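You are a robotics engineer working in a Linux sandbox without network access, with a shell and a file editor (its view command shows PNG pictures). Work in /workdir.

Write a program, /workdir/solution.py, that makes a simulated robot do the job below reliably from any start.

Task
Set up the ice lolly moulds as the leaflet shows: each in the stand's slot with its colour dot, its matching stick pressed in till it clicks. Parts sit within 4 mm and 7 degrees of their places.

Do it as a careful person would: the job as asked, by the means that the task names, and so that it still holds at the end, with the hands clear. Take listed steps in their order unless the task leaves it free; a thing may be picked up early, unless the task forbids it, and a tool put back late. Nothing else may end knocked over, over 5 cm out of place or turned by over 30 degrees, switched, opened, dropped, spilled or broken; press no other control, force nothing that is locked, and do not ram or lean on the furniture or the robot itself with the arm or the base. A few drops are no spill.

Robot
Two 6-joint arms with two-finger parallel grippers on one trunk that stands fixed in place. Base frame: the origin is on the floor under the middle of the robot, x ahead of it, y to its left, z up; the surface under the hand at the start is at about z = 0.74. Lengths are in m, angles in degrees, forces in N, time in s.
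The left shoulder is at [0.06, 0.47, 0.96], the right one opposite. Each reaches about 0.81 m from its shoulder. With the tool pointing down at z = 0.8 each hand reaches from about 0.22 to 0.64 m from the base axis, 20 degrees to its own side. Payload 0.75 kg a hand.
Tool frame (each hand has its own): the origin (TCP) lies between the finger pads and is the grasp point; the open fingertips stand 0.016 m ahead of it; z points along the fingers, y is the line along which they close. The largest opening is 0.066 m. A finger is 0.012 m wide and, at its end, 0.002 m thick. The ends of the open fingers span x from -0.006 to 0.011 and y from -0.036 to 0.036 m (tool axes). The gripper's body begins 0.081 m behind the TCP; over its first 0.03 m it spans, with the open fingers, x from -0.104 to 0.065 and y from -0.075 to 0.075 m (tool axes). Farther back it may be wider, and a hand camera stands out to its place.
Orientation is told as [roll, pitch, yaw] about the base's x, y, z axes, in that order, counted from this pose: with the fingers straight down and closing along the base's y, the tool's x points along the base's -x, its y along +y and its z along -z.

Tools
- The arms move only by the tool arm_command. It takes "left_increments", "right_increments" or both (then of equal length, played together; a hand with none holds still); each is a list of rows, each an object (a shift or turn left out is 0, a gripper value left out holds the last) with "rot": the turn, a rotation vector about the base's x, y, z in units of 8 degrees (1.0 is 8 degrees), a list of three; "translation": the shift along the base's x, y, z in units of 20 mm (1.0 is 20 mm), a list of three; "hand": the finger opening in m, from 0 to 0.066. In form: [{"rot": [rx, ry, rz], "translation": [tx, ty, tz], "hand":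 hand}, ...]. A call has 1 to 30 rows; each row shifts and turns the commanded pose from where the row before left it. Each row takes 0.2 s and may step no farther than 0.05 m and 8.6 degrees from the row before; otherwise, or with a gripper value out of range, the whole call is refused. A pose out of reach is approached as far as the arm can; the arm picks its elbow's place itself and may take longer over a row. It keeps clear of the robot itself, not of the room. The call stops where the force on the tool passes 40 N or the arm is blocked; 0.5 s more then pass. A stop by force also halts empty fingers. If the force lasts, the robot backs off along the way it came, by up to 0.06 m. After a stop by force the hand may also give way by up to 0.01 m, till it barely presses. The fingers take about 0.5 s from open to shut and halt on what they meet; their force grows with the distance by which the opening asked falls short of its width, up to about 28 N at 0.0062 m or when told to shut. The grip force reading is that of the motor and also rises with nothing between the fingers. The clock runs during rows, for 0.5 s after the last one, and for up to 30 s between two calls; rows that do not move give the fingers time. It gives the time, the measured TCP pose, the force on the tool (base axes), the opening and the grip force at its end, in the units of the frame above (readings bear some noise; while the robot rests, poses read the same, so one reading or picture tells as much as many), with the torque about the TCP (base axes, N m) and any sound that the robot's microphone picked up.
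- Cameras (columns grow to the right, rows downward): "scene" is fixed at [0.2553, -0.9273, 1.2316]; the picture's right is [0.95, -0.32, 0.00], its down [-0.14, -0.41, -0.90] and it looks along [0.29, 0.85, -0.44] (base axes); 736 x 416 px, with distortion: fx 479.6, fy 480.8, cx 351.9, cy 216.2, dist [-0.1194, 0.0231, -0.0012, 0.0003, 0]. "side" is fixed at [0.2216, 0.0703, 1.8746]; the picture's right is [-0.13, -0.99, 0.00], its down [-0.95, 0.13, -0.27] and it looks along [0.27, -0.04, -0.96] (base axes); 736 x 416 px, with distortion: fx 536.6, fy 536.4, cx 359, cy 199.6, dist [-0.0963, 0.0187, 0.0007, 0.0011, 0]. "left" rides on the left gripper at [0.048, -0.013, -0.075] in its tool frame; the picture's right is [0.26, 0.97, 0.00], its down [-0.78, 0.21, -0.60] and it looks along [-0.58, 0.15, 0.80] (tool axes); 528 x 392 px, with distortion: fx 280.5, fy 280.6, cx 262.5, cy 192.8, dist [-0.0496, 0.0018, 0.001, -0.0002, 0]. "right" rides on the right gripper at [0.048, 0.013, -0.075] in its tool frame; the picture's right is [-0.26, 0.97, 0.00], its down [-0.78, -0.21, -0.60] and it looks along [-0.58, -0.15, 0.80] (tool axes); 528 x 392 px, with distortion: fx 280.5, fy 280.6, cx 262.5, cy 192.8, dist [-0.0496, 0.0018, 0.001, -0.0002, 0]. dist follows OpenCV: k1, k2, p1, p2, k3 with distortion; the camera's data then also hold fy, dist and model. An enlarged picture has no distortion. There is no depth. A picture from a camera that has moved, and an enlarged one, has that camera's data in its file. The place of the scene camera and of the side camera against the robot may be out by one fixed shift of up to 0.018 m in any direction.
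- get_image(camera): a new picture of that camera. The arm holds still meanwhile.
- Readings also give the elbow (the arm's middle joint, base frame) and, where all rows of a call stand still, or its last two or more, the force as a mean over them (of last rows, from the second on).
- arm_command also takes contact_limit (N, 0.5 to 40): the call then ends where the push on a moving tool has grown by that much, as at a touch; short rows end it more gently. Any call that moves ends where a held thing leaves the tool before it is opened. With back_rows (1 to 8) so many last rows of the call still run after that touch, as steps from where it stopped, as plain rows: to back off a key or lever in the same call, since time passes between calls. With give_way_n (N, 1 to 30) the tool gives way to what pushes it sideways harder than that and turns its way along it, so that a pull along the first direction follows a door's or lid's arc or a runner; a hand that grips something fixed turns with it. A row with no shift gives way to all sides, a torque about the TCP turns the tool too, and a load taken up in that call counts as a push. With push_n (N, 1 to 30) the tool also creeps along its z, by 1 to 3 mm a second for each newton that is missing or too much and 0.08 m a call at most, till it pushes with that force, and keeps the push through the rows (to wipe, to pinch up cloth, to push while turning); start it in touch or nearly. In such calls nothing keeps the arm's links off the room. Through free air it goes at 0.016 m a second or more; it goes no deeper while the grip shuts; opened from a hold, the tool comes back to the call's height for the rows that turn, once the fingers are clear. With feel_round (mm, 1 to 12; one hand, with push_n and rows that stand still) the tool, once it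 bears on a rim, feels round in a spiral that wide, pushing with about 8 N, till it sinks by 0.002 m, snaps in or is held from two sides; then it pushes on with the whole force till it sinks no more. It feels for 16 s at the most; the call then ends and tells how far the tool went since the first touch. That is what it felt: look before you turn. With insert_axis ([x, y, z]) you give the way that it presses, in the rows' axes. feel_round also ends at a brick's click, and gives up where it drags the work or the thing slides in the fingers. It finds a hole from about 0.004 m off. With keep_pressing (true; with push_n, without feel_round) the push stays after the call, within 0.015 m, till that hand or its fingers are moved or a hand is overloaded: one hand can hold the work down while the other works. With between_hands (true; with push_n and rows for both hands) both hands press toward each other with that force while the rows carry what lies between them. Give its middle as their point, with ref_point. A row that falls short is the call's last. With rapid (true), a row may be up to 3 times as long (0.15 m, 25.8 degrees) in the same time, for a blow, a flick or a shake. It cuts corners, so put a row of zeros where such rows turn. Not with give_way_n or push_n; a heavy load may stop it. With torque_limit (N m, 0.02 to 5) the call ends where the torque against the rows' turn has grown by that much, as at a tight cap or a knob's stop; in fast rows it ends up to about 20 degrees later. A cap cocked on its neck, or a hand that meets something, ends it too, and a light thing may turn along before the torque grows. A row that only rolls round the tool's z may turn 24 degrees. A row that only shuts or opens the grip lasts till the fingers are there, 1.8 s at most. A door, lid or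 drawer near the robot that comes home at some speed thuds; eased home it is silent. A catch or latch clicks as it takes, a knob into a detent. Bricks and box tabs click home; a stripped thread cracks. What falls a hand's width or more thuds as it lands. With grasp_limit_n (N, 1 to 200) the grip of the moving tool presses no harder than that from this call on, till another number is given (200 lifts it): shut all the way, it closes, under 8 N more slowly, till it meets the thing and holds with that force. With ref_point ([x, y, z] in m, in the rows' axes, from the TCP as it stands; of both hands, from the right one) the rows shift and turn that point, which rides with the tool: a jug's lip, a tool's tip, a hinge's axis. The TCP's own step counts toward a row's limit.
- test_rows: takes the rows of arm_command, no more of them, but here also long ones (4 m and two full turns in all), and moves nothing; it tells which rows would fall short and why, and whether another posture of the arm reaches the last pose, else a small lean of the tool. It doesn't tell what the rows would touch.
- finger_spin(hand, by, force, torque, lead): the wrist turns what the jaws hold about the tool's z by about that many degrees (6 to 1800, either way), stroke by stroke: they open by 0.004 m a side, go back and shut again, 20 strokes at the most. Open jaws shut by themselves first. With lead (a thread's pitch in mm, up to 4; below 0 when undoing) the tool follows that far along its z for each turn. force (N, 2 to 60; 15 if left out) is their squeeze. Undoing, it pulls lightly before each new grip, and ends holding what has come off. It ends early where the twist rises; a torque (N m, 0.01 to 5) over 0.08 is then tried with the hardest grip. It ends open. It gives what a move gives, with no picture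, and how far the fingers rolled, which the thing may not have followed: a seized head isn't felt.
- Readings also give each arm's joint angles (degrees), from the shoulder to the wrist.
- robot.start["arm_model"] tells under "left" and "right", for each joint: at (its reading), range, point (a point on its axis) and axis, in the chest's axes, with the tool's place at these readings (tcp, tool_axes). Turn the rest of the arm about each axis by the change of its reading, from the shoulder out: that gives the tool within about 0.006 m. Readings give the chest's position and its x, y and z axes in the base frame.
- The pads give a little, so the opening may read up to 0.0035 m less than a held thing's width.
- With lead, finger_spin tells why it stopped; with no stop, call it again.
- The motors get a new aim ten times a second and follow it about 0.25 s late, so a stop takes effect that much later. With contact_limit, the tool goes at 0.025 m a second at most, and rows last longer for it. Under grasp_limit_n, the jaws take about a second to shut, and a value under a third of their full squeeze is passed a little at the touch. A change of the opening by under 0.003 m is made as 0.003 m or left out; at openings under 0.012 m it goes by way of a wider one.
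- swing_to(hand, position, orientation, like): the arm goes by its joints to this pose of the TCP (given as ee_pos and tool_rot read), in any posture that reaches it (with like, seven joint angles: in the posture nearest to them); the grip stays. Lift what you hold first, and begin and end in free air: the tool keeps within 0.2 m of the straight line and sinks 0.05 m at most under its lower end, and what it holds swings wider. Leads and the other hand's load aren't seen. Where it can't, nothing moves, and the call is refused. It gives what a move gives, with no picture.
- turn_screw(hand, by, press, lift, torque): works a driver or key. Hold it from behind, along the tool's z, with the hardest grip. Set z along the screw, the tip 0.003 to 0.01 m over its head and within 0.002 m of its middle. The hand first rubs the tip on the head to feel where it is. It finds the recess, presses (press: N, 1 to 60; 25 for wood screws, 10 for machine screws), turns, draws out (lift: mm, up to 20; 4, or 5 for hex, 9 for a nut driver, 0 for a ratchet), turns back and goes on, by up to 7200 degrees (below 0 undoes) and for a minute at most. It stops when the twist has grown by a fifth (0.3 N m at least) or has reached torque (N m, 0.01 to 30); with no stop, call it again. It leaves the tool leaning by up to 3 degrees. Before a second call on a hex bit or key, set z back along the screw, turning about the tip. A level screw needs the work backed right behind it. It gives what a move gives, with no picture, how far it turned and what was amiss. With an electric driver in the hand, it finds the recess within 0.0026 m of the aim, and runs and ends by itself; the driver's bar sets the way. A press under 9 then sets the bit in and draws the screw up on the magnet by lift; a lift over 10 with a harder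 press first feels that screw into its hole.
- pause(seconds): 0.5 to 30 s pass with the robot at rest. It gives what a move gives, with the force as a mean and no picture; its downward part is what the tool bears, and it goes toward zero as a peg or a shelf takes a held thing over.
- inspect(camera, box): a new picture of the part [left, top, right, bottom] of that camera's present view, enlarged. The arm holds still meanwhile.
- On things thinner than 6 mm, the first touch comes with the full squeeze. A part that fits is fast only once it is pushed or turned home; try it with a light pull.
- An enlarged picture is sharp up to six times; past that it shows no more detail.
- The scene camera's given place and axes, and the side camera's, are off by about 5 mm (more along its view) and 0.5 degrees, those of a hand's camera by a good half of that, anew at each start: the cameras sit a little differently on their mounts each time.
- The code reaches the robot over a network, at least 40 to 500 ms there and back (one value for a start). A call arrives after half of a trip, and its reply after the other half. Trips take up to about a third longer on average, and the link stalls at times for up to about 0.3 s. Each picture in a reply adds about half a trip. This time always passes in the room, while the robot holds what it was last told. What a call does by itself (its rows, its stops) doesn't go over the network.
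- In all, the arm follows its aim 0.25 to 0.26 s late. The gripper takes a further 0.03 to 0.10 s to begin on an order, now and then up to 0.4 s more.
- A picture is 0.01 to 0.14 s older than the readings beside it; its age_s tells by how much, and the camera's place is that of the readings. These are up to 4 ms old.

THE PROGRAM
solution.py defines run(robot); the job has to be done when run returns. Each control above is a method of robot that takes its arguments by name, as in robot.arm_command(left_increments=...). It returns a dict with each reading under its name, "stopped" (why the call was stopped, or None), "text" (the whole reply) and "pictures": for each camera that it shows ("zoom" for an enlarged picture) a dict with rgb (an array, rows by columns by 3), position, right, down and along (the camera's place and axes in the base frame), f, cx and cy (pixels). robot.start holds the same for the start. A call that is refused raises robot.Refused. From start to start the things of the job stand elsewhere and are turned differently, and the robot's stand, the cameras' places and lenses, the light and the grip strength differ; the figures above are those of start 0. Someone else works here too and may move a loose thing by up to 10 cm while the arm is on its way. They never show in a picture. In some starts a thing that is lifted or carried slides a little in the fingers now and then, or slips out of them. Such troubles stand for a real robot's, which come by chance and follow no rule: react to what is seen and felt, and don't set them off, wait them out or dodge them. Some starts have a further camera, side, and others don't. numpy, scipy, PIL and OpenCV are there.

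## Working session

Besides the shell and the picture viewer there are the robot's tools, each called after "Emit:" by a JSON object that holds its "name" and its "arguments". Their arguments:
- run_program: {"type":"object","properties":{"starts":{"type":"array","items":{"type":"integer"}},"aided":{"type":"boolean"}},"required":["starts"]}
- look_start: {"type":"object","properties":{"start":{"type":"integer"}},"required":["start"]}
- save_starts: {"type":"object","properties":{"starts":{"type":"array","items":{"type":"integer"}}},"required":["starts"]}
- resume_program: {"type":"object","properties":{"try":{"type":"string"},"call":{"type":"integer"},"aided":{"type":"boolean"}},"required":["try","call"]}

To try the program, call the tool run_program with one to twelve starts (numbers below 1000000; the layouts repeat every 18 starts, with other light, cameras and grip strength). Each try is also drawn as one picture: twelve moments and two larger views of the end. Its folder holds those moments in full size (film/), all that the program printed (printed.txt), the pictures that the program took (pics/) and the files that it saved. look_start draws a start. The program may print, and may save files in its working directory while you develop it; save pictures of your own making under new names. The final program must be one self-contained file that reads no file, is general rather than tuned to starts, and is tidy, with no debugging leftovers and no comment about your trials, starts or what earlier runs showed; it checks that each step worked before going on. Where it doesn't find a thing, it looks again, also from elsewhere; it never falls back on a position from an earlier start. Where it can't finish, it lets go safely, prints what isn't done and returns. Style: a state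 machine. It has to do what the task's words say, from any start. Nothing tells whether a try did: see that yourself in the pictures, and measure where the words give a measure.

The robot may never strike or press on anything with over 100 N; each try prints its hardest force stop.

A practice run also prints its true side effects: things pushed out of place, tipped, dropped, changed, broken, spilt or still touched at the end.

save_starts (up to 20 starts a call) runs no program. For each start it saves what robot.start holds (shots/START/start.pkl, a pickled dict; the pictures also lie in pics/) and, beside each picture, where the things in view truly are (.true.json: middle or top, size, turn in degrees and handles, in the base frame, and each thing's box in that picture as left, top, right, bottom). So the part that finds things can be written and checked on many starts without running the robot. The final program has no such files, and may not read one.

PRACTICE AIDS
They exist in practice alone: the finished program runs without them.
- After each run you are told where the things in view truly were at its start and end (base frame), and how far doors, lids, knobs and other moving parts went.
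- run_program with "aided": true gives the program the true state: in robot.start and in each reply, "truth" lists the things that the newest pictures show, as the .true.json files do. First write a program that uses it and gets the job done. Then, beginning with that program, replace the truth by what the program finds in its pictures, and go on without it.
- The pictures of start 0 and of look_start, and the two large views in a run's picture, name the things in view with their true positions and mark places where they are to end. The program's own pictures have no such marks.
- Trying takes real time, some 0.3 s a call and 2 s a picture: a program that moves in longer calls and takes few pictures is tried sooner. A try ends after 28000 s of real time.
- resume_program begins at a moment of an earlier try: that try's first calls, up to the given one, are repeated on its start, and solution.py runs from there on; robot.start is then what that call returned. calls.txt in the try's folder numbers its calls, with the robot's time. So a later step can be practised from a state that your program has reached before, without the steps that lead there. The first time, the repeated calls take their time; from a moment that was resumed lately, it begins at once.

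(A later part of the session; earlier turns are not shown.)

Emit:
{"name": "run_program", "arguments": {"starts": [66,67,65,69,75,95,76,77], "aided": true}}

```text
start 66: the program ran to its end; ended at 1191 s after 715 calls; force stops 0; side effects: none; picture: runs/035_start66/film.png
truly, at the start (base frame, m): lolly stand middle [0.551, 0.01, 0.762], turned -90.0 degrees; red lolly mould middle [0.626, 0.394, 0.785], turned 108.0 degrees; orange lolly mould middle [0.429, 0.328, 0.754], turned -6.0 degrees; yellow lolly mould middle [0.533, 0.335, 0.785], turned -87.0 degrees; green lolly mould middle [0.524, 0.273, 0.785], turned -24.0 degrees; blue lolly mould middle [0.751, 0.326, 0.754], turned 170.0 degrees; purple lolly mould middle [0.593, 0.217, 0.785], turned -7.0 degrees; red lolly stick middle [0.457, -0.384, 0.76], turned -175.0 degrees; orange lolly stick middle [0.453, -0.071, 0.76], turned -34.0 degrees; yellow lolly stick middle [0.447, -0.195, 0.76], turned 50.0 degrees; green lolly stick middle [0.704, -0.128, 0.76], turned -170.0 degrees; blue lolly stick middle [0.692, -0.345, 0.768], turned -159.0 degrees; purple lolly stick middle [0.454, -0.285, 0.76], turned 137.0 degrees; grey drainer middle [0.589, -0.3, 0.771], turned -89.0 degrees; square white board middle [0.576, 0.32, 0.744], turned -96.0 degrees
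truly, at the end (base frame, m): lolly stand middle [0.551, 0.01, 0.762], turned -90.0 degrees; red lolly mould middle [0.551, 0.087, 0.784], turned 90.0 degrees; orange lolly mould middle [0.55, -0.12, 0.784], turned 89.0 degrees; yellow lolly mould middle [0.55, -0.017, 0.784], turned -91.0 degrees; green lolly mould middle [0.552, 0.14, 0.784], turned -91.0 degrees; blue lolly mould middle [0.55, 0.035, 0.784], turned 89.0 degrees; purple lolly mould middle [0.549, -0.069, 0.784], turned -90.0 degrees; red lolly stick middle [0.551, 0.087, 0.817], turned 90.0 degrees; orange lolly stick middle [0.55, -0.12, 0.817], turned 88.0 degrees; yellow lolly stick middle [0.55, -0.017, 0.817], turned 89.0 degrees; green lolly stick middle [0.552, 0.14, 0.817], turned 89.0 degrees; blue lolly stick middle [0.364, -0.146, 0.787], turned -151.0 degrees; purple lolly stick middle [0.549, -0.069, 0.817], turned -90.0 degrees; white cake box right front ear middle [0.311, 0.649, 0.741], turned to -0.0 degrees (shut 90.0, open 0.0); square white board middle [0.577, 0.32, 0.744], turned -96.0 degrees; folded orange t-shirt middle [0.555, -0.575, 0.771], turned -89.0 degrees
truly, parts that move: white cake box right front ear turns from 90 (shut) to 0 (open) degrees: -0 at the start, -0 to -0 on the way, -0 at the end; white cake box right side turns from 90 (shut) to 0 (open) degrees: -0 at the start, -0 to -0 on the way, -0 at the end; white cake box right back ear turns from 90 (shut) to 0 (open) degrees: 0 at the start, 0 to 0 on the way, 0 at the end; white cake box right lid wing turns from 90 (shut) to 0 (open) degrees: 0 at the start, 0 to 0 on the way, 0 at the end
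#456 blue stick, insert: INJECTED refusal
#461 blue stick, insert: INJECTED refusal
#468 blue stick, insert: INJECTED refusal
#473 blue stick, insert: INJECTED refusal
#480 blue stick, insert: INJECTED refusal
#487 blue stick, insert: INJECTED refusal
#494 blue stick, insert: INJECTED refusal
#715 Not done: blue stick
#715 END 1124s gm 1/0 rm 1/0 bm 1/0 ym 1/0 pm 2/0 om 1/0 gs 1/0 rs 1/0 bs 263/1 ys 1/0 ps 2/0 os 1/0

start 67: the program ran to its end; ended at 155 s after 88 calls; force stops 0; side effects: none; picture: runs/035_start67/film.png
truly, at the start (base frame, m): lolly stand middle [0.474, 0.049, 0.762], turned -95.0 degrees; red lolly mould middle [0.36, 0.436, 0.754], turned 9.0 degrees; orange lolly mould middle [0.699, 0.437, 0.777], turned 10.0 degrees; yellow lolly mould middle [0.51, 0.252, 0.785], turned -90.0 degrees; green lolly mould middle [0.605, 0.254, 0.785], turned 112.0 degrees; blue lolly mould middle [0.553, 0.542, 0.777], turned 29.0 degrees; purple lolly mould middle [0.445, 0.286, 0.785], turned -141.0 degrees; red lolly stick middle [0.648, -0.361, 0.76], turned 50.0 degrees; orange lolly stick middle [0.644, -0.235, 0.759], turned -24.0 degrees; yellow lolly stick middle [0.413, -0.382, 0.759], turned 113.0 degrees; green lolly stick middle [0.377, -0.252, 0.76], turned 126.0 degrees; blue lolly stick middle [0.615, 0.036, 0.76], turned -15.0 degrees; purple lolly stick middle [0.579, -0.072, 0.76], turned 115.0 degrees; square white board middle [0.534, 0.356, 0.744], turned -93.0 degrees; grey drainer middle [0.511, -0.259, 0.771], turned -94.0 degrees
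truly, at the end (base frame, m): lolly stand middle [0.474, 0.049, 0.762], turned -95.0 degrees; red lolly mould middle [0.36, 0.436, 0.754], turned 9.0 degrees; orange lolly mould middle [0.699, 0.437, 0.777], turned 10.0 degrees; yellow lolly mould middle [0.51, 0.252, 0.785], turned -90.0 degrees; green lolly mould middle [0.61, 0.252, 0.785], turned 114.0 degrees; blue lolly mould middle [0.553, 0.542, 0.777], turned 29.0 degrees; purple lolly mould middle [0.445, 0.286, 0.785], turned -141.0 degrees; red lolly stick middle [0.648, -0.361, 0.76], turned 50.0 degrees; orange lolly stick middle [0.644, -0.235, 0.759], turned -24.0 degrees; yellow lolly stick middle [0.413, -0.382, 0.759], turned 113.0 degrees; green lolly stick middle [0.377, -0.252, 0.76], turned 126.0 degrees; blue lolly stick middle [0.615, 0.036, 0.76], turned -15.0 degrees; purple lolly stick middle [0.579, -0.072, 0.76], turned 115.0 degrees; square white board middle [0.534, 0.356, 0.744], turned -93.0 degrees; lolly leaflet middle [0.776, 0.067, 0.873], turned -93.0 degrees; folded orange t-shirt middle [0.451, -0.53, 0.771], turned -93.0 degrees
truly, parts that move: white cake box right side turns from 90 (shut) to 0 (open) degrees: -0 at the start, -0 to -0 on the way, -0 at the end; white cake box right front ear turns from 90 (shut) to 0 (open) degrees: -0 at the start, -0 to -0 on the way, -0 at the end
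#59 green mould, aim: INJECTED refusal
#61 green mould, aim: INJECTED refusal
#63 green mould, aim: INJECTED refusal
#65 green mould, aim: INJECTED refusal
#67 green mould, aim: INJECTED refusal
#69 green mould, aim: INJECTED refusal
#71 green mould, aim: INJECTED refusal
#73 green mould, set_down: INJECTED refusal
#75 green mould, set_down: INJECTED refusal
#77 green mould, set_down: INJECTED refusal
#79 green mould, set_down: INJECTED refusal
#81 green mould, set_down: INJECTED refusal
#83 green mould, set_down: INJECTED refusal
#85 green mould, set_down: INJECTED refusal
#85 green mould, finish: INJECTED refusal
#88 Not done: green mould, red mould, blue mould, yellow mould, purple mould, orange mould, green stick, red stick, blue stick, yellow stick, purple stick, orange stick
#88 END 279s gm 145/0 rm 333/87 bm 473/0 ym 232/0 pm 315/0 om 569/0 gs 448/109 rs 519/109 bs 155/109 ys 413/97 ps 133/109 os 245/68

start 65: the program ran to its end; ended at 1141 s after 653 calls; force stops 0; side effects: none; picture: runs/035_start65/film.png
truly, at the start (base frame, m): lolly stand middle [0.47, -0.045, 0.762], turned -91.0 degrees; red lolly mould middle [0.34, 0.273, 0.777], turned 139.0 degrees; orange lolly mould middle [0.469, 0.228, 0.785], turned 166.0 degrees; yellow lolly mould middle [0.499, 0.351, 0.785], turned 139.0 degrees; green lolly mould middle [0.78, 0.233, 0.777], turned -131.0 degrees; blue lolly mould middle [0.605, 0.112, 0.777], turned -90.0 degrees; purple lolly mould middle [0.703, 0.338, 0.777], turned 170.0 degrees; red lolly stick middle [0.36, -0.364, 0.76], turned -164.0 degrees; orange lolly stick middle [0.374, -0.222, 0.76], turned 16.0 degrees; yellow lolly stick middle [0.648, -0.284, 0.764], turned 66.0 degrees; green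 lolly stick middle [0.597, -0.482, 0.76], turned -129.0 degrees; blue lolly stick middle [0.554, -0.182, 0.76], turned 66.0 degrees; purple lolly stick middle [0.64, -0.382, 0.759], turned 179.0 degrees; square white board middle [0.536, 0.269, 0.744], turned -86.0 degrees
truly, at the end (base frame, m): lolly stand middle [0.47, -0.046, 0.762], turned -91.0 degrees; red lolly mould middle [0.472, 0.032, 0.784], turned 89.0 degrees; orange lolly mould middle [0.468, -0.175, 0.784], turned 89.0 degrees; yellow lolly mould middle [0.468, -0.072, 0.784], turned 89.0 degrees; green lolly mould middle [0.472, 0.085, 0.784], turned -91.0 degrees; blue lolly mould middle [0.471, -0.02, 0.784], turned -91.0 degrees; purple lolly mould middle [0.469, -0.123, 0.784], turned 88.0 degrees; red lolly stick middle [0.472, 0.032, 0.817], turned -91.0 degrees; orange lolly stick middle [0.468, -0.175, 0.817], turned -91.0 degrees; yellow lolly stick middle [0.468, -0.072, 0.817], turned -91.0 degrees; green lolly stick middle [0.472, 0.085, 0.817], turned -91.0 degrees; blue lolly stick middle [0.471, -0.02, 0.817], turned -91.0 degrees; purple lolly stick middle [0.469, -0.123, 0.817], turned 89.0 degrees; grey drainer middle [0.513, -0.346, 0.771], turned -91.0 degrees; white cake box right side middle [0.368, 0.599, 0.741], turned to -0.0 degrees (shut 90.0, open 0.0); white cake box right front ear middle [0.261, 0.599, 0.741], turned to -0.0 degrees (shut 90.0, open 0.0)
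truly, parts that move: white cake box right lid wing turns from 90 (shut) to 0 (open) degrees: 0 at the start, 0 to 0 on the way, 0 at the end; white cake box right back ear turns from 90 (shut) to 0 (open) degrees: 0 at the start, 0 to 0 on the way, 0 at the end; white cake box right side turns from 90 (shut) to 0 (open) degrees: -0 at the start, -0 to -0 on the way, -0 at the end; white cake box right front ear turns from 90 (shut) to 0 (open) degrees: -0 at the start, -0 to -0 on the way, -0 at the end
#55 INJECT stand [-12.4  12.5   0.    0.    0.    0.4]
#129 INJECT stand [-22.9 -15.4   0.   -0.   -0.   10.6]
#139 blue mould, aim: its place is out of reach in this grasp
#402 INJECT stand [ 18.7  23.9   0.   -0.    0.  -11. ]
#653 All six moulds and sticks are in place.
#653 END 1095s gm 1/0 rm 1/0 bm 1/0 ym 2/0 pm 1/0 om 1/0 gs 1/0 rs 1/0 bs 1/0 ys 2/0 ps 1/0 os 1/0

start 69: the program ran to its end; ended at 1405 s after 655 calls; force stops 0; side effects: none; picture: runs/035_start69/film.png
truly, at the start (base frame, m): lolly stand middle [0.478, 0.106, 0.762], turned -92.0 degrees; red lolly mould middle [0.403, 0.495, 0.777], turned -49.0 degrees; orange lolly mould middle [0.615, 0.474, 0.785], turned -176.0 degrees; yellow lolly mould middle [0.357, 0.323, 0.777], turned -139.0 degrees; green lolly mould middle [0.734, 0.552, 0.777], turned -133.0 degrees; blue lolly mould middle [0.476, 0.323, 0.785], turned 100.0 degrees; purple lolly mould middle [0.534, 0.502, 0.785], turned -160.0 degrees; red lolly stick middle [0.392, -0.176, 0.76], turned 95.0 degrees; orange lolly stick middle [0.673, -0.303, 0.759], turned -156.0 degrees; yellow lolly stick middle [0.413, -0.314, 0.76], turned 96.0 degrees; green lolly stick middle [0.68, -0.182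, 0.76], turned -8.0 degrees; blue lolly stick middle [0.612, 0.124, 0.76], turned 37.0 degrees; purple lolly stick middle [0.523, -0.35, 0.77], turned -177.0 degrees; grey drainer middle [0.537, -0.201, 0.771], turned -93.0 degrees; square white board middle [0.545, 0.4, 0.744], turned -90.0 degrees
truly, at the end (base frame, m): lolly stand middle [0.472, 0.067, 0.762], turned -90.0 degrees; red lolly mould middle [0.473, 0.144, 0.784], turned -90.0 degrees; orange lolly mould middle [0.473, -0.064, 0.784], turned 90.0 degrees; yellow lolly mould middle [0.472, 0.041, 0.784], turned 90.0 degrees; green lolly mould middle [0.473, 0.198, 0.784], turned 90.0 degrees; blue lolly mould middle [0.473, 0.092, 0.784], turned 90.0 degrees; purple lolly mould middle [0.473, -0.01, 0.784], turned 90.0 degrees; red lolly stick middle [0.473, 0.144, 0.817], turned -90.0 degrees; orange lolly stick middle [0.473, -0.064, 0.817], turned 90.0 degrees; yellow lolly stick middle [0.472, 0.041, 0.817], turned 90.0 degrees; green lolly stick middle [0.473, 0.198, 0.817], turned -90.0 degrees; blue lolly stick middle [0.473, 0.092, 0.817], turned -89.0 degrees; purple lolly stick middle [0.473, -0.01, 0.817], turned -90.0 degrees; folded orange t-shirt middle [0.504, -0.476, 0.771], turned -89.0 degrees; folded grey t-shirt middle [0.514, -0.474, 0.75], turned -91.0 degrees; square white board middle [0.545, 0.4, 0.744], turned -90.0 degrees
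truly, parts that move: white cake box right lid wing turns from 90 (shut) to 0 (open) degrees: 0 at the start, 0 to 0 on the way, 0 at the end; white cake box right back ear turns from 90 (shut) to 0 (open) degrees: 0 at the start, 0 to 0 on the way, 0 at the end; white cake box lid flap turns from 90 (shut) to 0 (open) degrees: 0 at the start, 0 to 0 on the way, 0 at the end; white cake box right side turns from 90 (shut) to 0 (open) degrees: -0 at the start, -0 to -0 on the way, -0 at the end
#92 INJECT stand [ 31.  -35.2   0.    0.    0.    0.6]
#172 INJECT stand [ 22.5 -50.6   0.   -0.   -0.   -0.6]
#398 INJECT stand [44.9  2.4  0.  -0.   0.  -1.5]
#427 blue stick, hand_over: something is in the way
#655 All six moulds and sticks are in place.
#655 END 1271s gm 1/0 rm 1/0 bm 1/0 ym 0/0 pm 1/0 om 1/0 gs 1/0 rs 2/0 bs 1/0 ys 0/0 ps 1/0 os 1/0

start 75: the program ran to its end; ended at 1796 s after 960 calls; force stops 0; side effects: none; picture: runs/035_start75/film.png
truly, at the start (base frame, m): lolly stand middle [0.495, 0.05, 0.762], turned -90.0 degrees; red lolly mould middle [0.438, 0.535, 0.777], turned 100.0 degrees; orange lolly mould middle [0.371, 0.342, 0.754], turned -162.0 degrees; yellow lolly mould middle [0.623, 0.359, 0.785], turned 107.0 degrees; green lolly mould middle [0.576, 0.211, 0.777], turned 105.0 degrees; blue lolly mould middle [0.688, 0.5, 0.777], turned -170.0 degrees; purple lolly mould middle [0.382, 0.259, 0.754], turned 172.0 degrees; red lolly stick middle [0.439, -0.188, 0.768], turned -110.0 degrees; orange lolly stick middle [0.438, -0.389, 0.758], turned 91.0 degrees; yellow lolly stick middle [0.578, -0.048, 0.767], turned -3.0 degrees; green lolly stick middle [0.652, -0.276, 0.768], turned -149.0 degrees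; blue lolly stick middle [0.459, -0.258, 0.768], turned 31.0 degrees; purple lolly stick middle [0.521, -0.358, 0.803], turned -29.0 degrees; grey drainer middle [0.545, -0.25, 0.771], turned -90.0 degrees; square white board middle [0.545, 0.35, 0.744], turned -90.0 degrees
truly, at the end (base frame, m): lolly stand middle [0.495, 0.051, 0.762], turned -90.0 degrees; red lolly mould middle [0.495, 0.128, 0.784], turned 90.0 degrees; orange lolly mould middle [0.495, -0.079, 0.784], turned 90.0 degrees; yellow lolly mould middle [0.496, 0.025, 0.784], turned 90.0 degrees; green lolly mould middle [0.495, 0.181, 0.784], turned 90.0 degrees; blue lolly mould middle [0.495, 0.076, 0.784], turned 90.0 degrees; purple lolly mould middle [0.495, -0.027, 0.784], turned 90.0 degrees; red lolly stick middle [0.495, 0.128, 0.817], turned 91.0 degrees; orange lolly stick middle [0.495, -0.079, 0.817], turned 90.0 degrees; yellow lolly stick middle [0.496, 0.025, 0.817], turned -90.0 degrees; green lolly stick middle [0.495, 0.181, 0.817], turned 91.0 degrees; blue lolly stick middle [0.495, 0.076, 0.817], turned -90.0 degrees; purple lolly stick middle [0.495, -0.027, 0.817], turned 90.0 degrees; folded orange t-shirt middle [0.504, -0.531, 0.771], turned -89.0 degrees; folded grey t-shirt middle [0.514, -0.526, 0.75], turned -92.0 degrees; square white board middle [0.545, 0.35, 0.744], turned -90.0 degrees
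truly, parts that move: white cake box right side turns from 90 (shut) to 0 (open) degrees: -0 at the start, -0 to -0 on the way, -0 at the end; white cake box right front ear turns from 90 (shut) to 0 (open) degrees: -0 at the start, -0 to -0 on the way, -0 at the end; white cake box right back ear turns from 90 (shut) to 0 (open) degrees: 0 at the start, 0 to 0 on the way, 0 at the end; white cake box right lid wing turns from 90 (shut) to 0 (open) degrees: 0 at the start, 0 to 0 on the way, 0 at the end
#73 INJECT moved early red mould [-17.  -28.4   0.   -0.    0.  -20.8]
#75 red mould, approach: it does not lie as expected
#171 INJECT moved early yellow mould [  0.7 -73.2   0.   -0.    0.   26. ]
#173 yellow mould, approach: it does not lie as expected
#255 purple mould, approach: it does not lie as expected
#427 green stick, approach: it does not lie as expected
#467 INJECT moved early green stick [ 62.8 -69.7   0.   -0.   -0.   26.8]
#469 green stick, approach: it does not lie as expected
#553 red stick, approach: it does not lie as expected
#594 INJECT moved early red stick [-58.   79.8   0.   -0.   -0.  -17.9]
#596 red stick, approach: it does not lie as expected
#683 blue stick, approach: it does not lie as expected
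#814 purple stick, approach: it does not lie as expected
#960 All six moulds and sticks are in place.
#960 END 1621s gm 0/0 rm 1/0 bm 1/0 ym 1/0 pm 0/0 om 0/0 gs 0/0 rs 1/0 bs 1/0 ys 1/0 ps 0/0 os 0/0

start 95: the program ran to its end; ended at 1330 s after 733 calls; force stops 0; side effects: none; picture: runs/035_start95/film.png
truly, at the start (base frame, m): lolly stand middle [0.456, -0.053, 0.762], turned -82.0 degrees; red lolly mould middle [0.58, 0.189, 0.785], turned 26.0 degrees; orange lolly mould middle [0.618, 0.103, 0.777], turned -73.0 degrees; yellow lolly mould middle [0.452, 0.173, 0.785], turned 93.0 degrees; green lolly mould middle [0.33, 0.158, 0.777], turned -126.0 degrees; blue lolly mould middle [0.312, 0.304, 0.777], turned -148.0 degrees; purple lolly mould middle [0.446, 0.446, 0.777], turned 73.0 degrees; red lolly stick middle [0.687, -0.334, 0.76], turned -70.0 degrees; orange lolly stick middle [0.555, -0.027, 0.76], turned 37.0 degrees; yellow lolly stick middle [0.441, -0.496, 0.76], turned 140.0 degrees; green lolly stick middle [0.403, -0.355, 0.76], turned -158.0 degrees; blue lolly stick middle [0.498, -0.362, 0.804], turned -91.0 degrees; purple lolly stick middle [0.677, -0.466, 0.76], turned 19.0 degrees; grey drainer middle [0.546, -0.363, 0.771], turned -91.0 degrees; square white board middle [0.545, 0.25, 0.744], turned -90.0 degrees
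truly, at the end (base frame, m): lolly stand middle [0.456, -0.053, 0.762], turned -82.0 degrees; red lolly mould middle [0.446, 0.024, 0.784], turned -82.0 degrees; orange lolly mould middle [0.474, -0.181, 0.784], turned -82.0 degrees; yellow lolly mould middle [0.46, -0.078, 0.784], turned 97.0 degrees; green lolly mould middle [0.439, 0.075, 0.784], turned -82.0 degrees; blue lolly mould middle [0.452, -0.027, 0.784], turned -82.0 degrees; purple lolly mould middle [0.467, -0.13, 0.784], turned 97.0 degrees; red lolly stick middle [0.446, 0.024, 0.817], turned 98.0 degrees; orange lolly stick middle [0.474, -0.181, 0.817], turned 98.0 degrees; yellow lolly stick middle [0.46, -0.078, 0.817], turned -83.0 degrees; green lolly stick middle [0.439, 0.075, 0.817], turned -82.0 degrees; blue lolly stick middle [0.452, -0.027, 0.817], turned -83.0 degrees; purple lolly stick middle [0.467, -0.13, 0.817], turned 98.0 degrees; grey drainer middle [0.543, -0.362, 0.771], turned -92.0 degrees; white cake box right side middle [0.368, 0.599, 0.741], turned to -0.0 degrees (shut 90.0, open 0.0); white cake box right front ear middle [0.261, 0.6, 0.741], turned to -0.0 degrees (shut 90.0, open 0.0)
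truly, parts that move: white cake box right lid wing turns from 90 (shut) to 0 (open) degrees: 0 at the start, 0 to 0 on the way, 0 at the end; white cake box right back ear turns from 90 (shut) to 0 (open) degrees: 0 at the start, 0 to 0 on the way, 0 at the end; white cake box right side turns from 90 (shut) to 0 (open) degrees: -0 at the start, -0 to -0 on the way, -0 at the end; white cake box right front ear turns from 90 (shut) to 0 (open) degrees: -0 at the start, -0 to -0 on the way, -0 at the end
#87 INJECT moved early red mould [ 9.1 60.3  0.  -0.  -0.  24.8]
#89 red mould, approach: it does not lie as expected
#183 INJECT moved early yellow mould [-46.9   6.9   0.    0.    0.   -5.4]
#186 yellow mould, approach: it does not lie as expected
#357 INJECT moved early green stick [  7.7 -27.7   0.   -0.   -0.   16.7]
#360 green stick, approach: it does not lie as expected
#488 INJECT moved early blue stick [27.3 11.3  0.   0.   0.  21.1]
#491 blue stick, approach: it does not lie as expected
#733 All six moulds and sticks are in place.
#733 END 1202s gm 1/0 rm 1/0 bm 0/0 ym 1/0 pm 0/0 om 1/0 gs 1/0 rs 1/0 bs 1/0 ys 1/0 ps 1/0 os 1/0

start 76: the program ran to its end; ended at 1619 s after 900 calls; force stops 0; side effects: none; picture: runs/035_start76/film.png
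truly, at the start (base frame, m): lolly stand middle [0.495, -0.05, 0.762], turned -90.0 degrees; red lolly mould middle [0.689, 0.254, 0.754], turned -27.0 degrees; orange lolly mould middle [0.593, 0.41, 0.777], turned 156.0 degrees; yellow lolly mould middle [0.555, 0.176, 0.785], turned -144.0 degrees; green lolly mould middle [0.545, 0.416, 0.762], turned -20.0 degrees; blue lolly mould middle [0.368, 0.158, 0.754], turned -159.0 degrees; purple lolly mould middle [0.372, 0.327, 0.754], turned -39.0 degrees; red lolly stick middle [0.399, -0.175, 0.76], turned -61.0 degrees; orange lolly stick middle [0.614, -0.128, 0.76], turned -9.0 degrees; yellow lolly stick middle [0.402, -0.273, 0.76], turned 127.0 degrees; green lolly stick middle [0.465, -0.503, 0.76], turned 155.0 degrees; blue lolly stick middle [0.618, -0.395, 0.768], turned -165.0 degrees; purple lolly stick middle [0.674, -0.339, 0.759], turned -165.0 degrees; square white board middle [0.529, 0.247, 0.744], turned -91.0 degrees; grey drainer middle [0.545, -0.35, 0.771], turned -90.0 degrees
truly, at the end (base frame, m): lolly stand middle [0.493, -0.05, 0.762], turned -90.0 degrees; red lolly mould middle [0.493, 0.028, 0.784], turned 89.0 degrees; orange lolly mould middle [0.493, -0.18, 0.784], turned 90.0 degrees; yellow lolly mould middle [0.492, -0.075, 0.784], turned -90.0 degrees; green lolly mould middle [0.495, 0.081, 0.784], turned -90.0 degrees; blue lolly mould middle [0.493, -0.024, 0.784], turned 90.0 degrees; purple lolly mould middle [0.493, -0.128, 0.784], turned -91.0 degrees; red lolly stick middle [0.493, 0.028, 0.817], turned -90.0 degrees; orange lolly stick middle [0.493, -0.18, 0.817], turned -90.0 degrees; yellow lolly stick middle [0.492, -0.075, 0.817], turned 90.0 degrees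; green lolly stick middle [0.495, 0.081, 0.817], turned 90.0 degrees; blue lolly stick middle [0.493, -0.024, 0.817], turned -91.0 degrees; purple lolly stick middle [0.493, -0.128, 0.817], turned 90.0 degrees; grey drainer middle [0.544, -0.35, 0.771], turned -90.0 degrees; white cake box right side middle [0.368, 0.599, 0.741], turned to -0.0 degrees (shut 90.0, open 0.0); white cake box right front ear middle [0.261, 0.599, 0.741], turned to -0.0 degrees (shut 90.0, open 0.0)
truly, parts that move: white cake box right lid wing turns from 90 (shut) to 0 (open) degrees: 0 at the start, 0 to 0 on the way, 0 at the end; white cake box right back ear turns from 90 (shut) to 0 (open) degrees: 0 at the start, 0 to 0 on the way, 0 at the end; white cake box right side turns from 90 (shut) to 0 (open) degrees: -0 at the start, -0 to -0 on the way, -0 at the end; white cake box right front ear turns from 90 (shut) to 0 (open) degrees: -0 at the start, -0 to -0 on the way, -0 at the end; white cake box lid turns from 90 (shut) to 0 (open) degrees: 0 at the start, 0 to 0 on the way, 0 at the end
#78 INJECT moved late red mould [-27.6  71.1   0.   -0.    0.  -25.3]
#80 red mould, grasp: it has been moved
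#190 INJECT moved late blue mould [10.5 61.9  0.   0.   0.  28. ]
#192 blue mould, grasp: it has been moved
#479 INJECT moved late red stick [-16.2  39.4   0.   -0.    0.  -13.3]
#481 red stick, grasp: it has been moved
#613 INJECT moved late yellow stick [  2.1  15.    0.   -0.    0.  -28.1]
#615 yellow stick, grasp: it has been moved
#659 yellow stick, search: it is not to be seen
#900 All six moulds and sticks are in place.
#900 END 1439s gm 2/0 rm 0/0 bm 0/0 ym 1/0 pm 0/0 om 0/0 gs 2/0 rs 0/0 bs 0/0 ys 1/0 ps 0/0 os 0/0

start 77: the program ran to its end; ended at 1334 s after 610 calls; force stops 0; side effects: none; picture: runs/035_start77/film.png
truly, at the start (base frame, m): lolly stand middle [0.456, -0.053, 0.762], turned -82.0 degrees; red lolly mould middle [0.58, 0.189, 0.785], turned 25.0 degrees; orange lolly mould middle [0.618, 0.103, 0.777], turned -73.0 degrees; yellow lolly mould middle [0.452, 0.173, 0.785], turned 93.0 degrees; green lolly mould middle [0.33, 0.158, 0.777], turned -126.0 degrees; blue lolly mould middle [0.312, 0.304, 0.777], turned -148.0 degrees; purple lolly mould middle [0.446, 0.446, 0.777], turned 72.0 degrees; red lolly stick middle [0.687, -0.335, 0.76], turned -70.0 degrees; orange lolly stick middle [0.555, -0.028, 0.76], turned 37.0 degrees; yellow lolly stick middle [0.44, -0.496, 0.76], turned 140.0 degrees; green lolly stick middle [0.402, -0.356, 0.76], turned -158.0 degrees; blue lolly stick middle [0.498, -0.362, 0.804], turned -91.0 degrees; purple lolly stick middle [0.677, -0.466, 0.76], turned 19.0 degrees; grey drainer middle [0.546, -0.363, 0.771], turned -91.0 degrees; square white board middle [0.545, 0.25, 0.744], turned -90.0 degrees; lolly leaflet middle [0.773, -0.069, 0.873], turned -91.0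 degrees
truly, at the end (base frame, m): lolly stand middle [0.453, -0.055, 0.762], turned -84.0 degrees; red lolly mould middle [0.444, 0.022, 0.784], turned -84.0 degrees; orange lolly mould middle [0.468, -0.183, 0.784], turned -84.0 degrees; yellow lolly mould middle [0.455, -0.081, 0.784], turned 98.0 degrees; green lolly mould middle [0.438, 0.074, 0.784], turned -84.0 degrees; blue lolly mould middle [0.451, -0.029, 0.784], turned -84.0 degrees; purple lolly mould middle [0.461, -0.132, 0.784], turned 97.0 degrees; red lolly stick middle [0.444, 0.022, 0.817], turned 97.0 degrees; orange lolly stick middle [0.468, -0.183, 0.817], turned 97.0 degrees; yellow lolly stick middle [0.455, -0.081, 0.817], turned -81.0 degrees; green lolly stick middle [0.438, 0.074, 0.817], turned -85.0 degrees; blue lolly stick middle [0.451, -0.029, 0.817], turned -84.0 degrees; purple lolly stick middle [0.461, -0.132, 0.817], turned 97.0 degrees; grey drainer middle [0.541, -0.363, 0.771], turned -92.0 degrees; white cake box right side middle [0.368, 0.599, 0.741], turned to -0.0 degrees (shut 90.0, open 0.0); white cake box right front ear middle [0.261, 0.599, 0.741], turned to -0.0 degrees (shut 90.0, open 0.0)
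truly, parts that move: white cake box right lid wing turns from 90 (shut) to 0 (open) degrees: 0 at the start, 0 to 0 on the way, 0 at the end; white cake box right back ear turns from 90 (shut) to 0 (open) degrees: 0 at the start, 0 to 0 on the way, 0 at the end; white cake box right side turns from 90 (shut) to 0 (open) degrees: -0 at the start, -0 to -0 on the way, -0 at the end; white cake box right front ear turns from 90 (shut) to 0 (open) degrees: -0 at the start, -0 to -0 on the way, -0 at the end
#71 INJECT stand [ 2.2 58.2  0.   0.   0.   1.2]
#153 INJECT stand [-25.8  21.3   0.    0.   -0.   -4.4]
#387 INJECT stand [-41.4  42.1   0.    0.    0.   -9.8]
#610 All six moulds and sticks are in place.
#610 END 1217s gm 1/0 rm 1/0 bm 1/0 ym 1/0 pm 1/0 om 2/0 gs 2/0 rs 1/0 bs 1/0 ys 1/0 ps 1/0 os 2/0
```

```bash
cd /workdir; ls; cat build.py; wc -l parts/*.py; df -h . | tail -1
```

```text
__pycache__
all13.sh
build.py
calib.pkl
cases.py
close.py
dev.py
devrun.py
e1.py
e2.py
e3.py
ed.py
exp1.py
exp10.py
exp2.py
exp3.py
exp4.py
exp5.py
exp6.py
exp7.py
exp8.py
exp9.py
exp_head.py
exp_log.py
inject.py
lags.pkl
lib.py
lint.py
mont.py
o1.txt
o13.txt
o2.txt
off.py
parts
parts_old
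parts_v2
parts_v3
parts_v4
pics
pm.py
pv.py
replay.py
replay2.py
resume.txt
rough.pkl
runs
series.pkl
shots
show.py
solution.py
src
start0
t1.py
t10.py
t11.py
t12.py
t13.py
t14.py
t15.py
t16.py
t17.py
t18.py
t19.py
t2.py
t20.py
t21.py
t22.py
t23.py
t24.py
t25.py
t26.py
t27.py
t28.py
t29.py
t3.py
t30.py
t31.py
t32.py
t33.py
t34.py
t35.py
t36.py
t37.py
t38.py
t39.py
t4.py
t40.py
t41.py
t42.py
t43.py
t44.py
t45.py
t46.py
t47.py
t48.py
t49.py
t5.py
t50.py
t6.py
t7.py
t8.py
t9.py
tile.py
track.pkl
worlds
import glob,sys
src=''.join(open(f).read() for f in sorted(glob.glob('/workdir/parts/*.py')))
open('/workdir/lib.py','w').write(src)
if len(sys.argv)>1:
    open('/workdir/solution.py','w').write(src+''.join('\n\n'+open(f).read() for f in sys.argv[1:] if f!='final'))
    27 parts/00_head.py
    86 parts/10_geometry.py
    90 parts/20_arm_model.py
    63 parts/30_shapes.py
   417 parts/40_vision.py
   224 parts/50_arm.py
   212 parts/60_world.py
   266 parts/65_finding.py
   324 parts/70_planner.py
   117 parts/75_travel.py
   231 parts/80_scout.py
   419 parts/90_job.py
  2476 total
/dev/vda        252G   29G   53G  35% /
```

```bash
cd /workdir; cat parts/90_job.py
```

```text
# ---------------------------------------------------------------- the job

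SQUEEZE = {"top": 14, "middle": 14, "flange": 20, "blade": 20, "handle": 200}
PRESS_FORCES = (4, 8, 12, 16, 21, 27, 34)
PATIENCE = 7
# Heights over its place at which a part is about to enter, and at which it has.
GATE = {"mould": 0.043, "stick": 0.012}
INSIDE = {"mould": 0.025, "stick": 0.0015}
# Sideways steps with which a part is tried again where it lands on the edge.
HOPS = np.vstack([np.zeros(3), circle(0.002, 4), circle(0.0035, 8)[1::2]])


class Job:
    """The state machine: each state is a method that does one step, checks it and gives the next state."""

    def __init__(self, robot):
        self.robot, self.world = robot, World()
        self.arms = {hand: Arm(robot, hand) for hand in HANDS}
        self.navigator = Navigator(self.world, self.arms)
        self.scout = Scout(self.world, self.arms, self.navigator)
        self.planner = self.part = self.arm = self.outlook = self.reach = self.target = None
        self.errands, self.setbacks, self.checks = [], 0, 0

    def run(self):
        state = self.survey
        while state:
            try:
                state = state()
            except (Setback, self.robot.Refused, ValueError, IndexError, cv2.error) as trouble:
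                state = self.after(trouble, state)

    def after(self, trouble, state):
        """The state that follows a failed one."""
        print(f"{self.part or 'job'}, {state.__name__}: {trouble}")
        if self.part:
            self.part.setbacks += 1
        if not self.part or self.part.setbacks > PATIENCE or state == self.recover:
            self.setbacks += 1
        if state in (self.finish, self.let_go):
            return self.let_go if state == self.finish else self.report
        return self.recover if self.setbacks < PATIENCE else self.finish

    def due(self):
        """The parts that are left of the first unfinished step, those that gave little trouble first."""
        for step in self.world.steps():
            left = [part for part in step if not part.seated and part.setbacks < PATIENCE
                    and (part.kind == "mould" or self.world.partner(part).seated)]
            if left:
                return sorted(left, key=lambda part: part.setbacks // 3)
        return []

    def may_seat(self, part):
        return part in self.due() and part not in self.errands

    def plan(self, part):
        self.part, self.outlook = part, self.planner.outlook(part, self.may_seat(part))
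        self.reach = self.planner.pick(part, self.outlook, self.world.boxes(part))
        return self.reach and self.reach.cost < HOPELESS

    def crooked(self, part):
        rim = pose(p=(0, 0, {"mould": 0.0375, "stick": 0.005}[part.kind]))
        distance, angle = mismatch(part.T @ rim, self.world.goal(part) @ rim)
        return distance > 3.5 or angle > 5.5

    def tool_for(self, T):
        """The tool pose, near the present one, that brings the held part to pose T."""
        return like(T, self.arm.T @ self.arm.in_hand) @ inverse(self.arm.in_hand)

    def check_grip(self, shot):
        before = self.arm.in_hand
        if not self.scout.seen_in_hand(shot, self.arm) or mismatch(before, self.arm.in_hand)[1] > 12:
            raise Setback("it has shifted in the fingers")

    def marks(self, part):
        """Points that a picture should show to tell where the part's place in the stand is."""
        world, slot = self.world, self.world.order.index(part.colour)
        dots = apply(world.stand, DOTS[max(slot - 1, 0):slot + 2])
        if part.seated:
            return np.vstack([corners("seated " + part.kind, world.goal(part)), dots])
        return np.vstack([apply(world.goal(part), ring(15, 23, 0, 8)), dots, dots, dots])

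    # ---- states

    def survey(self):
        """Find the stand, the parts and what else is on the table."""
        self.scout.survey()
        self.planner = Planner(self.world, self.arms)
        self.errands = self.planner.hemmed_in()
        return self.choose

    def choose(self):
        """Find missing parts, then fetch those that would get hemmed in, then follow the leaflet."""
        for self.part in self.world.parts.values():
            if self.part.T is None and self.part.setbacks < PATIENCE:
                return self.search
        self.errands = [part for part in self.errands if part.T is not None and part.setbacks < 3]
        due = self.due()
        if not due:
            self.part = None
            return self.check
        if any(self.plan(part) for part in self.errands + due):
            return self.approach
        self.part = part = due[0]
        self.errands = [other for other in self.world.loose() if other is not part and not other.stops
                        and min(apart(other.T, T)[0] for T in (part.T, self.world.goal(part))) < 120]
        if not self.errands:
            part.lose(part.T)
        raise Setback("there is no way to take it")

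    def search(self):
        """Look for a part that has not been found yet, or has gone from where it was."""
        if not self.scout.locate(self.part):
            self.part.setbacks += 2
            raise Setback("it is not to be seen")
        return self.choose

    def approach(self):
        """Take a good look at the part, then bring the open fingers in front of it."""
        part, self.arm = self.part, self.reach.arm
        self.navigator.make_room_for(self.arm)
        shot = self.scout.view_of(self.arm, part, corners(part.kind, part.T), self.reach.off())
        if not self.scout.recognised(shot, part):
            part.lose(part.T)
            raise Setback("it does not lie as expected")
        part.studied = False
        self.reach = self.planner.pick(part, self.outlook, self.world.boxes(part), [self.arm.hand])
        if not self.reach:
            raise Setback("this hand cannot take it")
        self.navigator.travel(self.arm, self.reach.off(), self.reach.opening)
        return self.grasp

    def grasp(self):
        """See that the part is still there, take it and lift it clear."""
        arm, part, reach, planned = self.arm, self.part, self.reach, self.part.T
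        if not self.scout.still_there(arm.look(), part):
            part.lose(part.T)
            raise Setback("it has been moved")
        reach.T = part.T @ inverse(planned) @ reach.T
        part.tried.append(reach.T)
        arm.glide(reach.off(0.035))
        arm.ease_to(reach.T, reach.away)
        arm.settle(reach.T)
        self.shut_on(arm, part.T, reach.grasp)
        arm.glide(*self.planner.way_out(arm))
        return self.carry

    def shut_on(self, arm, T, grasp):
        """Shut the fingers on the part at pose T and check that they meet something of its width."""
        arm.grip(0, SQUEEZE[grasp.feature])
        thickness = next(feature[4] for feature in FEATURES[self.part.kind] if feature[0] == grasp.feature) * MM
        if not max(thickness - 0.006, 0.0005) < arm.opening < grasp.width + 0.008:
            raise Setback("the fingers have not got it")
        arm.hold(self.part, T)

    def carry(self):
        """See how the part lies in the fingers and choose where it goes next."""
        arm, part, planner = self.arm, self.part, self.planner
        if not self.scout.seen_in_hand(arm.look(), arm):
            if arm.opening < 0.0005:
                raise Setback("it has left the fingers")
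            if not self.scout.seen_in_hand(self.scout.view(arm, home_of(arm)), arm):
                return self.put_back
        if self.navigator.gaps(arm, arm.q[None])[0] < 0.002:
            arm.glide(*planner.way_out(arm))
        grasp, outlook = grasp_of(arm), self.outlook
        costs = planner.lay_costs(arm, part, outlook.stops, grasp)[..., 0]
        costs += np.minimum(outlook.lying, HOPELESS)[:, None]
        stop, turn = best_of(costs)
        options = [(costs[stop, turn], self.set_down, outlook.stops[stop] @ HALF_TURN[turn] @ grasp.T[0])]
        if self.may_seat(part):
            costs = planner.seat_costs(arm, part, grasp)[:, 0]
            options.append((costs.min(), self.aim, self.world.goal(part) @ HALF_TURN[costs.argmin()] @ grasp.T[0]))
            if grasp.feature[0] == "blade":
                cost, *meeting = planner.meeting(arm)
                options.append((cost, self.hand_over, meeting))
        cost, state, self.target = min(options, key=lambda option: option[0])
        return state if np.isfinite(cost) else self.put_back

    def set_down(self):
        """Leave the part on the free table in front, to take it again in a better grasp."""
        arm, part, stop = self.arm, self.part, self.target @ self.arm.in_hand
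        self.navigator.make_room_for(arm)
        self.navigator.travel(arm, shifted(self.target, 0.03 * UP))
        self.check_grip(arm.look())
        part.stops += 1
        part.setbacks += part.stops > 2
        self.errands = [other for other in self.errands if other is not part]
        return self.leave(self.tool_for(stop))

    def put_back(self):
        """With nowhere to take the part in this grasp, lower it as it is onto a free place and start afresh."""
        arm, part = self.arm, self.part
        part.setbacks += 1
        turns = (about(2, np.arange(0, 360, 30)) @ (arm.T @ arm.in_hand)[:3, :3])[:, None]
        poses = resting(part.kind, turns, np.unique(self.outlook.stops[:, :3, 3] * [1, 1, 0], axis=0)).reshape(-1, 4, 4)
        poses = np.vstack([shifted(poses, height * UP) for height in (0, 0.015, 0.03)])
        costs = self.planner.lay_costs(arm, part, poses, grasp_of(arm))[:, 0, 0] + 200 * poses[:, 2, 3]
        self.navigator.make_room_for(arm)
        self.navigator.travel(arm, shifted(poses[costs.argmin()], 0.03 * UP) @ inverse(arm.in_hand))
        self.leave(self.tool_for(poses[costs.argmin()]))
        part.lose(part.T)
        return self.choose

    def leave(self, T):
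        """Lower the tool to T, let go and back off."""
        arm = self.arm
        arm.glide(shifted(T, 0.001 * UP), step=6)
        self.part.T, arm.held = arm.T @ arm.in_hand, None
        arm.grip(arm.opening + PLAY)
        arm.glide(backed(arm.T))
        return self.choose

    def hand_over(self):
        """Hold the stick out by its blade; the other hand takes it by its handle."""
        giver, taker, (meeting, take) = self.arm, self.arms[OTHER[self.arm.hand]], self.target
        grasp = self.planner.takes[np.argmin([mismatch(inverse(take) @ T, np.eye(4))[1] for T in self.planner.takes.T])]

        def taking(short):
            T = backed(giver.T @ giver.in_hand @ take, np.array([[short], [0]]))
            balls = arm_balls(taker, taker.joints(T), grasp.opening())
            if not (clearance(balls, self.world.boxes(self.part)).min() > 0.005 and gap_between(
                    balls, placed(giver.T, hand_balls(giver.hand, giver.opening))).min() > 0):
                raise Setback("it lies badly for the other hand")
            return T[0]

        self.navigator.park(taker)
        self.navigator.travel(giver, meeting)
        self.scout.seen_in_hand(giver.look(), giver)
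        self.navigator.travel(taker, taking(0.08), grasp.opening())
        for short, spread in ((0.035, 5), (0.016, 3)):
            if not self.scout.seen_in_hand(taker.look(), giver, ([spread] * 3, [spread] * 3)):
                raise Setback("the taking hand does not see it")
            taker.glide(taking(short))
        taker.ease_to(taking(0), -taker.T[:3, 2])
        self.shut_on(taker, giver.T @ giver.in_hand, grasp)
        self.arm, giver.held = taker, None
        giver.grip(giver.opening + PLAY)
        giver.glide(backed(giver.T, 0.06))
        taker.take(giver.reply)
        return self.carry

    def aim(self):
        """Hold the part over the stand where both it and its place can be seen, then right over its place."""
        arm, part, world = self.arm, self.part, self.world
        mould, height = world.parts["mould", part.colour], ENTRY[part.kind]
        self.navigator.make_room_for(arm)
        shot = self.scout.view_of(arm, mould, self.marks(mould), shifted(self.target, (height + 0.01) * UP))
        stand_seen = self.scout.stand_seen(shot)
        self.check_grip(shot)
        if part is mould and not stand_seen:
            self.scout.find_stand()
        elif part is not mould and not self.scout.seen_in_slot(shot, mould):
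            self.scout.confirm(mould)
        self.target = world.goal(part)
        if part is not mould:
            rim = apply(mould.T, RIM).mean(0)
            self.target = pose(about(2, heading(mould.T[:, 0])), rim - FLANGE.mean(0))
        if np.isnan(arm.line(shifted(self.tool_for(self.target), height * UP), self.tool_for(self.target))).any():
            raise Setback("its place is out of reach in this grasp")
        self.navigator.make_room_for(arm)
        self.navigator.travel(arm, shifted(self.tool_for(self.target), height * UP))
        return self.insert

    def insert(self):
        """Lower the part into its place. Where it lands on the edge, lift it and try a little to the side."""
        arm, kind = self.arm, self.part.kind
        self.check_grip(arm.look())
        arm.heard_click, aimed = False, self.target
        arm.glide(shifted(self.tool_for(aimed), ENTRY[kind] * UP))
        for hop in HOPS:
            self.target = shifted(aimed, hop)
            T = self.tool_for(self.target)
            arm.ease_to(shifted(T, GATE[kind] * UP))
            arm.glide(shifted(T, INSIDE[kind] * UP), step=4)
            if arm.heard_click or arm.T[2, 3] < T[2, 3] + INSIDE[kind] + 0.004:
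                return self.press if kind == "stick" else self.lower
            arm.glide(shifted(T, (GATE[kind] + 0.016) * UP))
            self.check_grip(arm.look())
        raise Setback("it does not go in")

    def lower(self):
        """Take the part down the rest of the way and check that it has got there."""
        T = self.tool_for(self.target)
        self.arm.glide(shifted(T, 0.001 * UP), step=6)
        if self.arm.T[2, 3] > T[2, 3] + 0.007:
            raise Setback("it does not go down")
        return self.release

    def press(self):
        """Press the stick down harder and harder until it clicks."""
        arm, T = self.arm, self.tool_for(self.target)
        for force in PRESS_FORCES:
            if not arm.heard_click:
                try:
                    arm.press(T, force)
                except Stopped:
                    break
        if not arm.heard_click:
            raise Setback("it does not click")
        return self.release

    def release(self):
        """Let go of the part in its place and back off."""
        arm = self.arm
        arm.relax()
        self.part.T, arm.held = arm.T @ arm.in_hand, None
        arm.grip(arm.opening + SEAT_PLAY + 0.001)
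        arm.glide(backed(arm.T))
        return self.verify

    def verify(self):
        """See that the part is in its place and upright."""
        arm, part = self.arm, self.part
        part.seated = True
        shot = self.scout.view_of(arm, part, self.marks(part), shifted(arm.T, 0.02 * UP))
        if not (self.scout.stand_seen(shot) and self.scout.seen_in_slot(shot, part)):
            self.scout.confirm(part)
        if self.crooked(part) and part.setbacks < PATIENCE:
            part.setbacks += 1
            return self.straighten
        return self.choose

    def straighten(self):
        """Take hold of a part that is crooked in the stand and set it upright."""
        part, world, planner = self.part, self.world, self.planner
        grasps = planner.square[part.kind]
        costs = np.array([planner.seat_costs(arm, part, grasps) + planner.lay_costs(
            arm, part, like(part.T, world.goal(part))[None], grasps, SEAT_PLAY)[0] for arm in self.arms.values()])
        hand, turn, k = best_of(costs)
        if not np.isfinite(costs.min()):
            raise Setback("no hand gets at it")
        self.arm = arm = self.arms[HANDS[hand]]

        def taking():
            return like(part.T, world.goal(part)) @ HALF_TURN[turn] @ grasps.T[k]

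        self.navigator.make_room_for(arm)
        shot = self.scout.view_of(arm, part, self.marks(part), backed(taking()))
        self.scout.stand_seen(shot)
        if not self.scout.seen_in_slot(shot, part):
            return self.verify
        self.navigator.travel(arm, backed(taking()), planner.widest(arm, part, taking(), grasps[k]))
        arm.ease_to(taking(), -taking()[:3, 2])
        self.shut_on(arm, part.T, grasps[k])
        self.target = world.goal(part)
        arm.glide(shifted(arm.T, 0.003 * UP), shifted(self.tool_for(self.target), 0.005 * UP), step=3)
        arm.settle(shifted(self.tool_for(self.target), 0.005 * UP))
        return self.lower

    def recover(self):
        """See what the hands hold after a setback, get them into free air and go on."""
        reply = self.robot.pause(seconds=1.0)
        for arm in self.arms.values():
            arm.take(reply)
            if arm.held and (arm.opening < 0.0005 or (
                    reply[arm.hand + "_finger_force"] < 2 and not self.scout.seen_in_hand(arm.look(), arm))):
                arm.held.lose(levelled(arm.T, TABLE + 0.025))
                arm.held = None
        for arm in sorted(self.arms.values(), key=lambda arm: arm.held is not None):
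            if self.navigator.gaps(arm, arm.q[None])[0] < 0.01:
                arm.relax()
                if arm.held:
                    arm.glide(*self.planner.way_out(arm))
                else:
                    arm.grip(arm.opening + PLAY)
                    if not np.isnan(arm.joints(backed(arm.T))).any():
                        arm.glide(backed(arm.T))
        for self.arm in self.arms.values():
            if self.arm.held:
                return self.carry
        return self.choose if self.planner else self.survey

    def check(self):
        """Look over the finished stand with each hand and straighten what has been pushed crooked."""
        self.checks += 1
        for self.arm, colours in zip(self.arms.values(), (self.world.order[:3], self.world.order[3:])):
            shots = self.scout.stand_views(self.arm, self.world.stand[:3, 3])
            for colour in colours:
                mould, stick = (self.world.parts[kind, colour] for kind in SOLIDS)
                part, verdicts = stick if stick.seated else mould, []
                for shot in shots if part.seated else ():
                    if self.scout.stand_seen(shot) and self.scout.seen_in_slot(shot, part):
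                        verdicts.append(self.crooked(part))
                if part.seated and 2 * sum(verdicts) >= len(verdicts) and self.checks < PATIENCE:
                    self.part = part
                    return self.straighten
        return self.finish

    def finish(self):
        """Leave whatever is still held on the table and take both hands clear."""
        for self.arm in self.arms.values():
            if self.arm.held:
                self.part = self.arm.held
                self.put_back()
        for arm in self.arms.values():
            self.navigator.park(arm)
        return self.report

    def let_go(self):
        """With no free way to the table, lower what is held until it touches and open the fingers there."""
        for arm in self.arms.values():
            if arm.held:
                height, arm.held = lowest(arm.held.kind, arm.T @ arm.in_hand) - TABLE, None
                with contextlib.suppress(Stopped):
                    arm.glide(shifted(arm.T, -height * UP), contact_limit=20)
                arm.grip(arm.opening + PLAY)
                arm.glide(backed(arm.T))
        return self.report

    def report(self):
        """Print what is not done."""
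        left = [str(part) for part in self.world.parts.values() if not part.seated or self.crooked(part)]
        print("Not done: " + ", ".join(left) if left else "All six moulds and sticks are in place.")


def run(robot):
    Job(robot).run()
```

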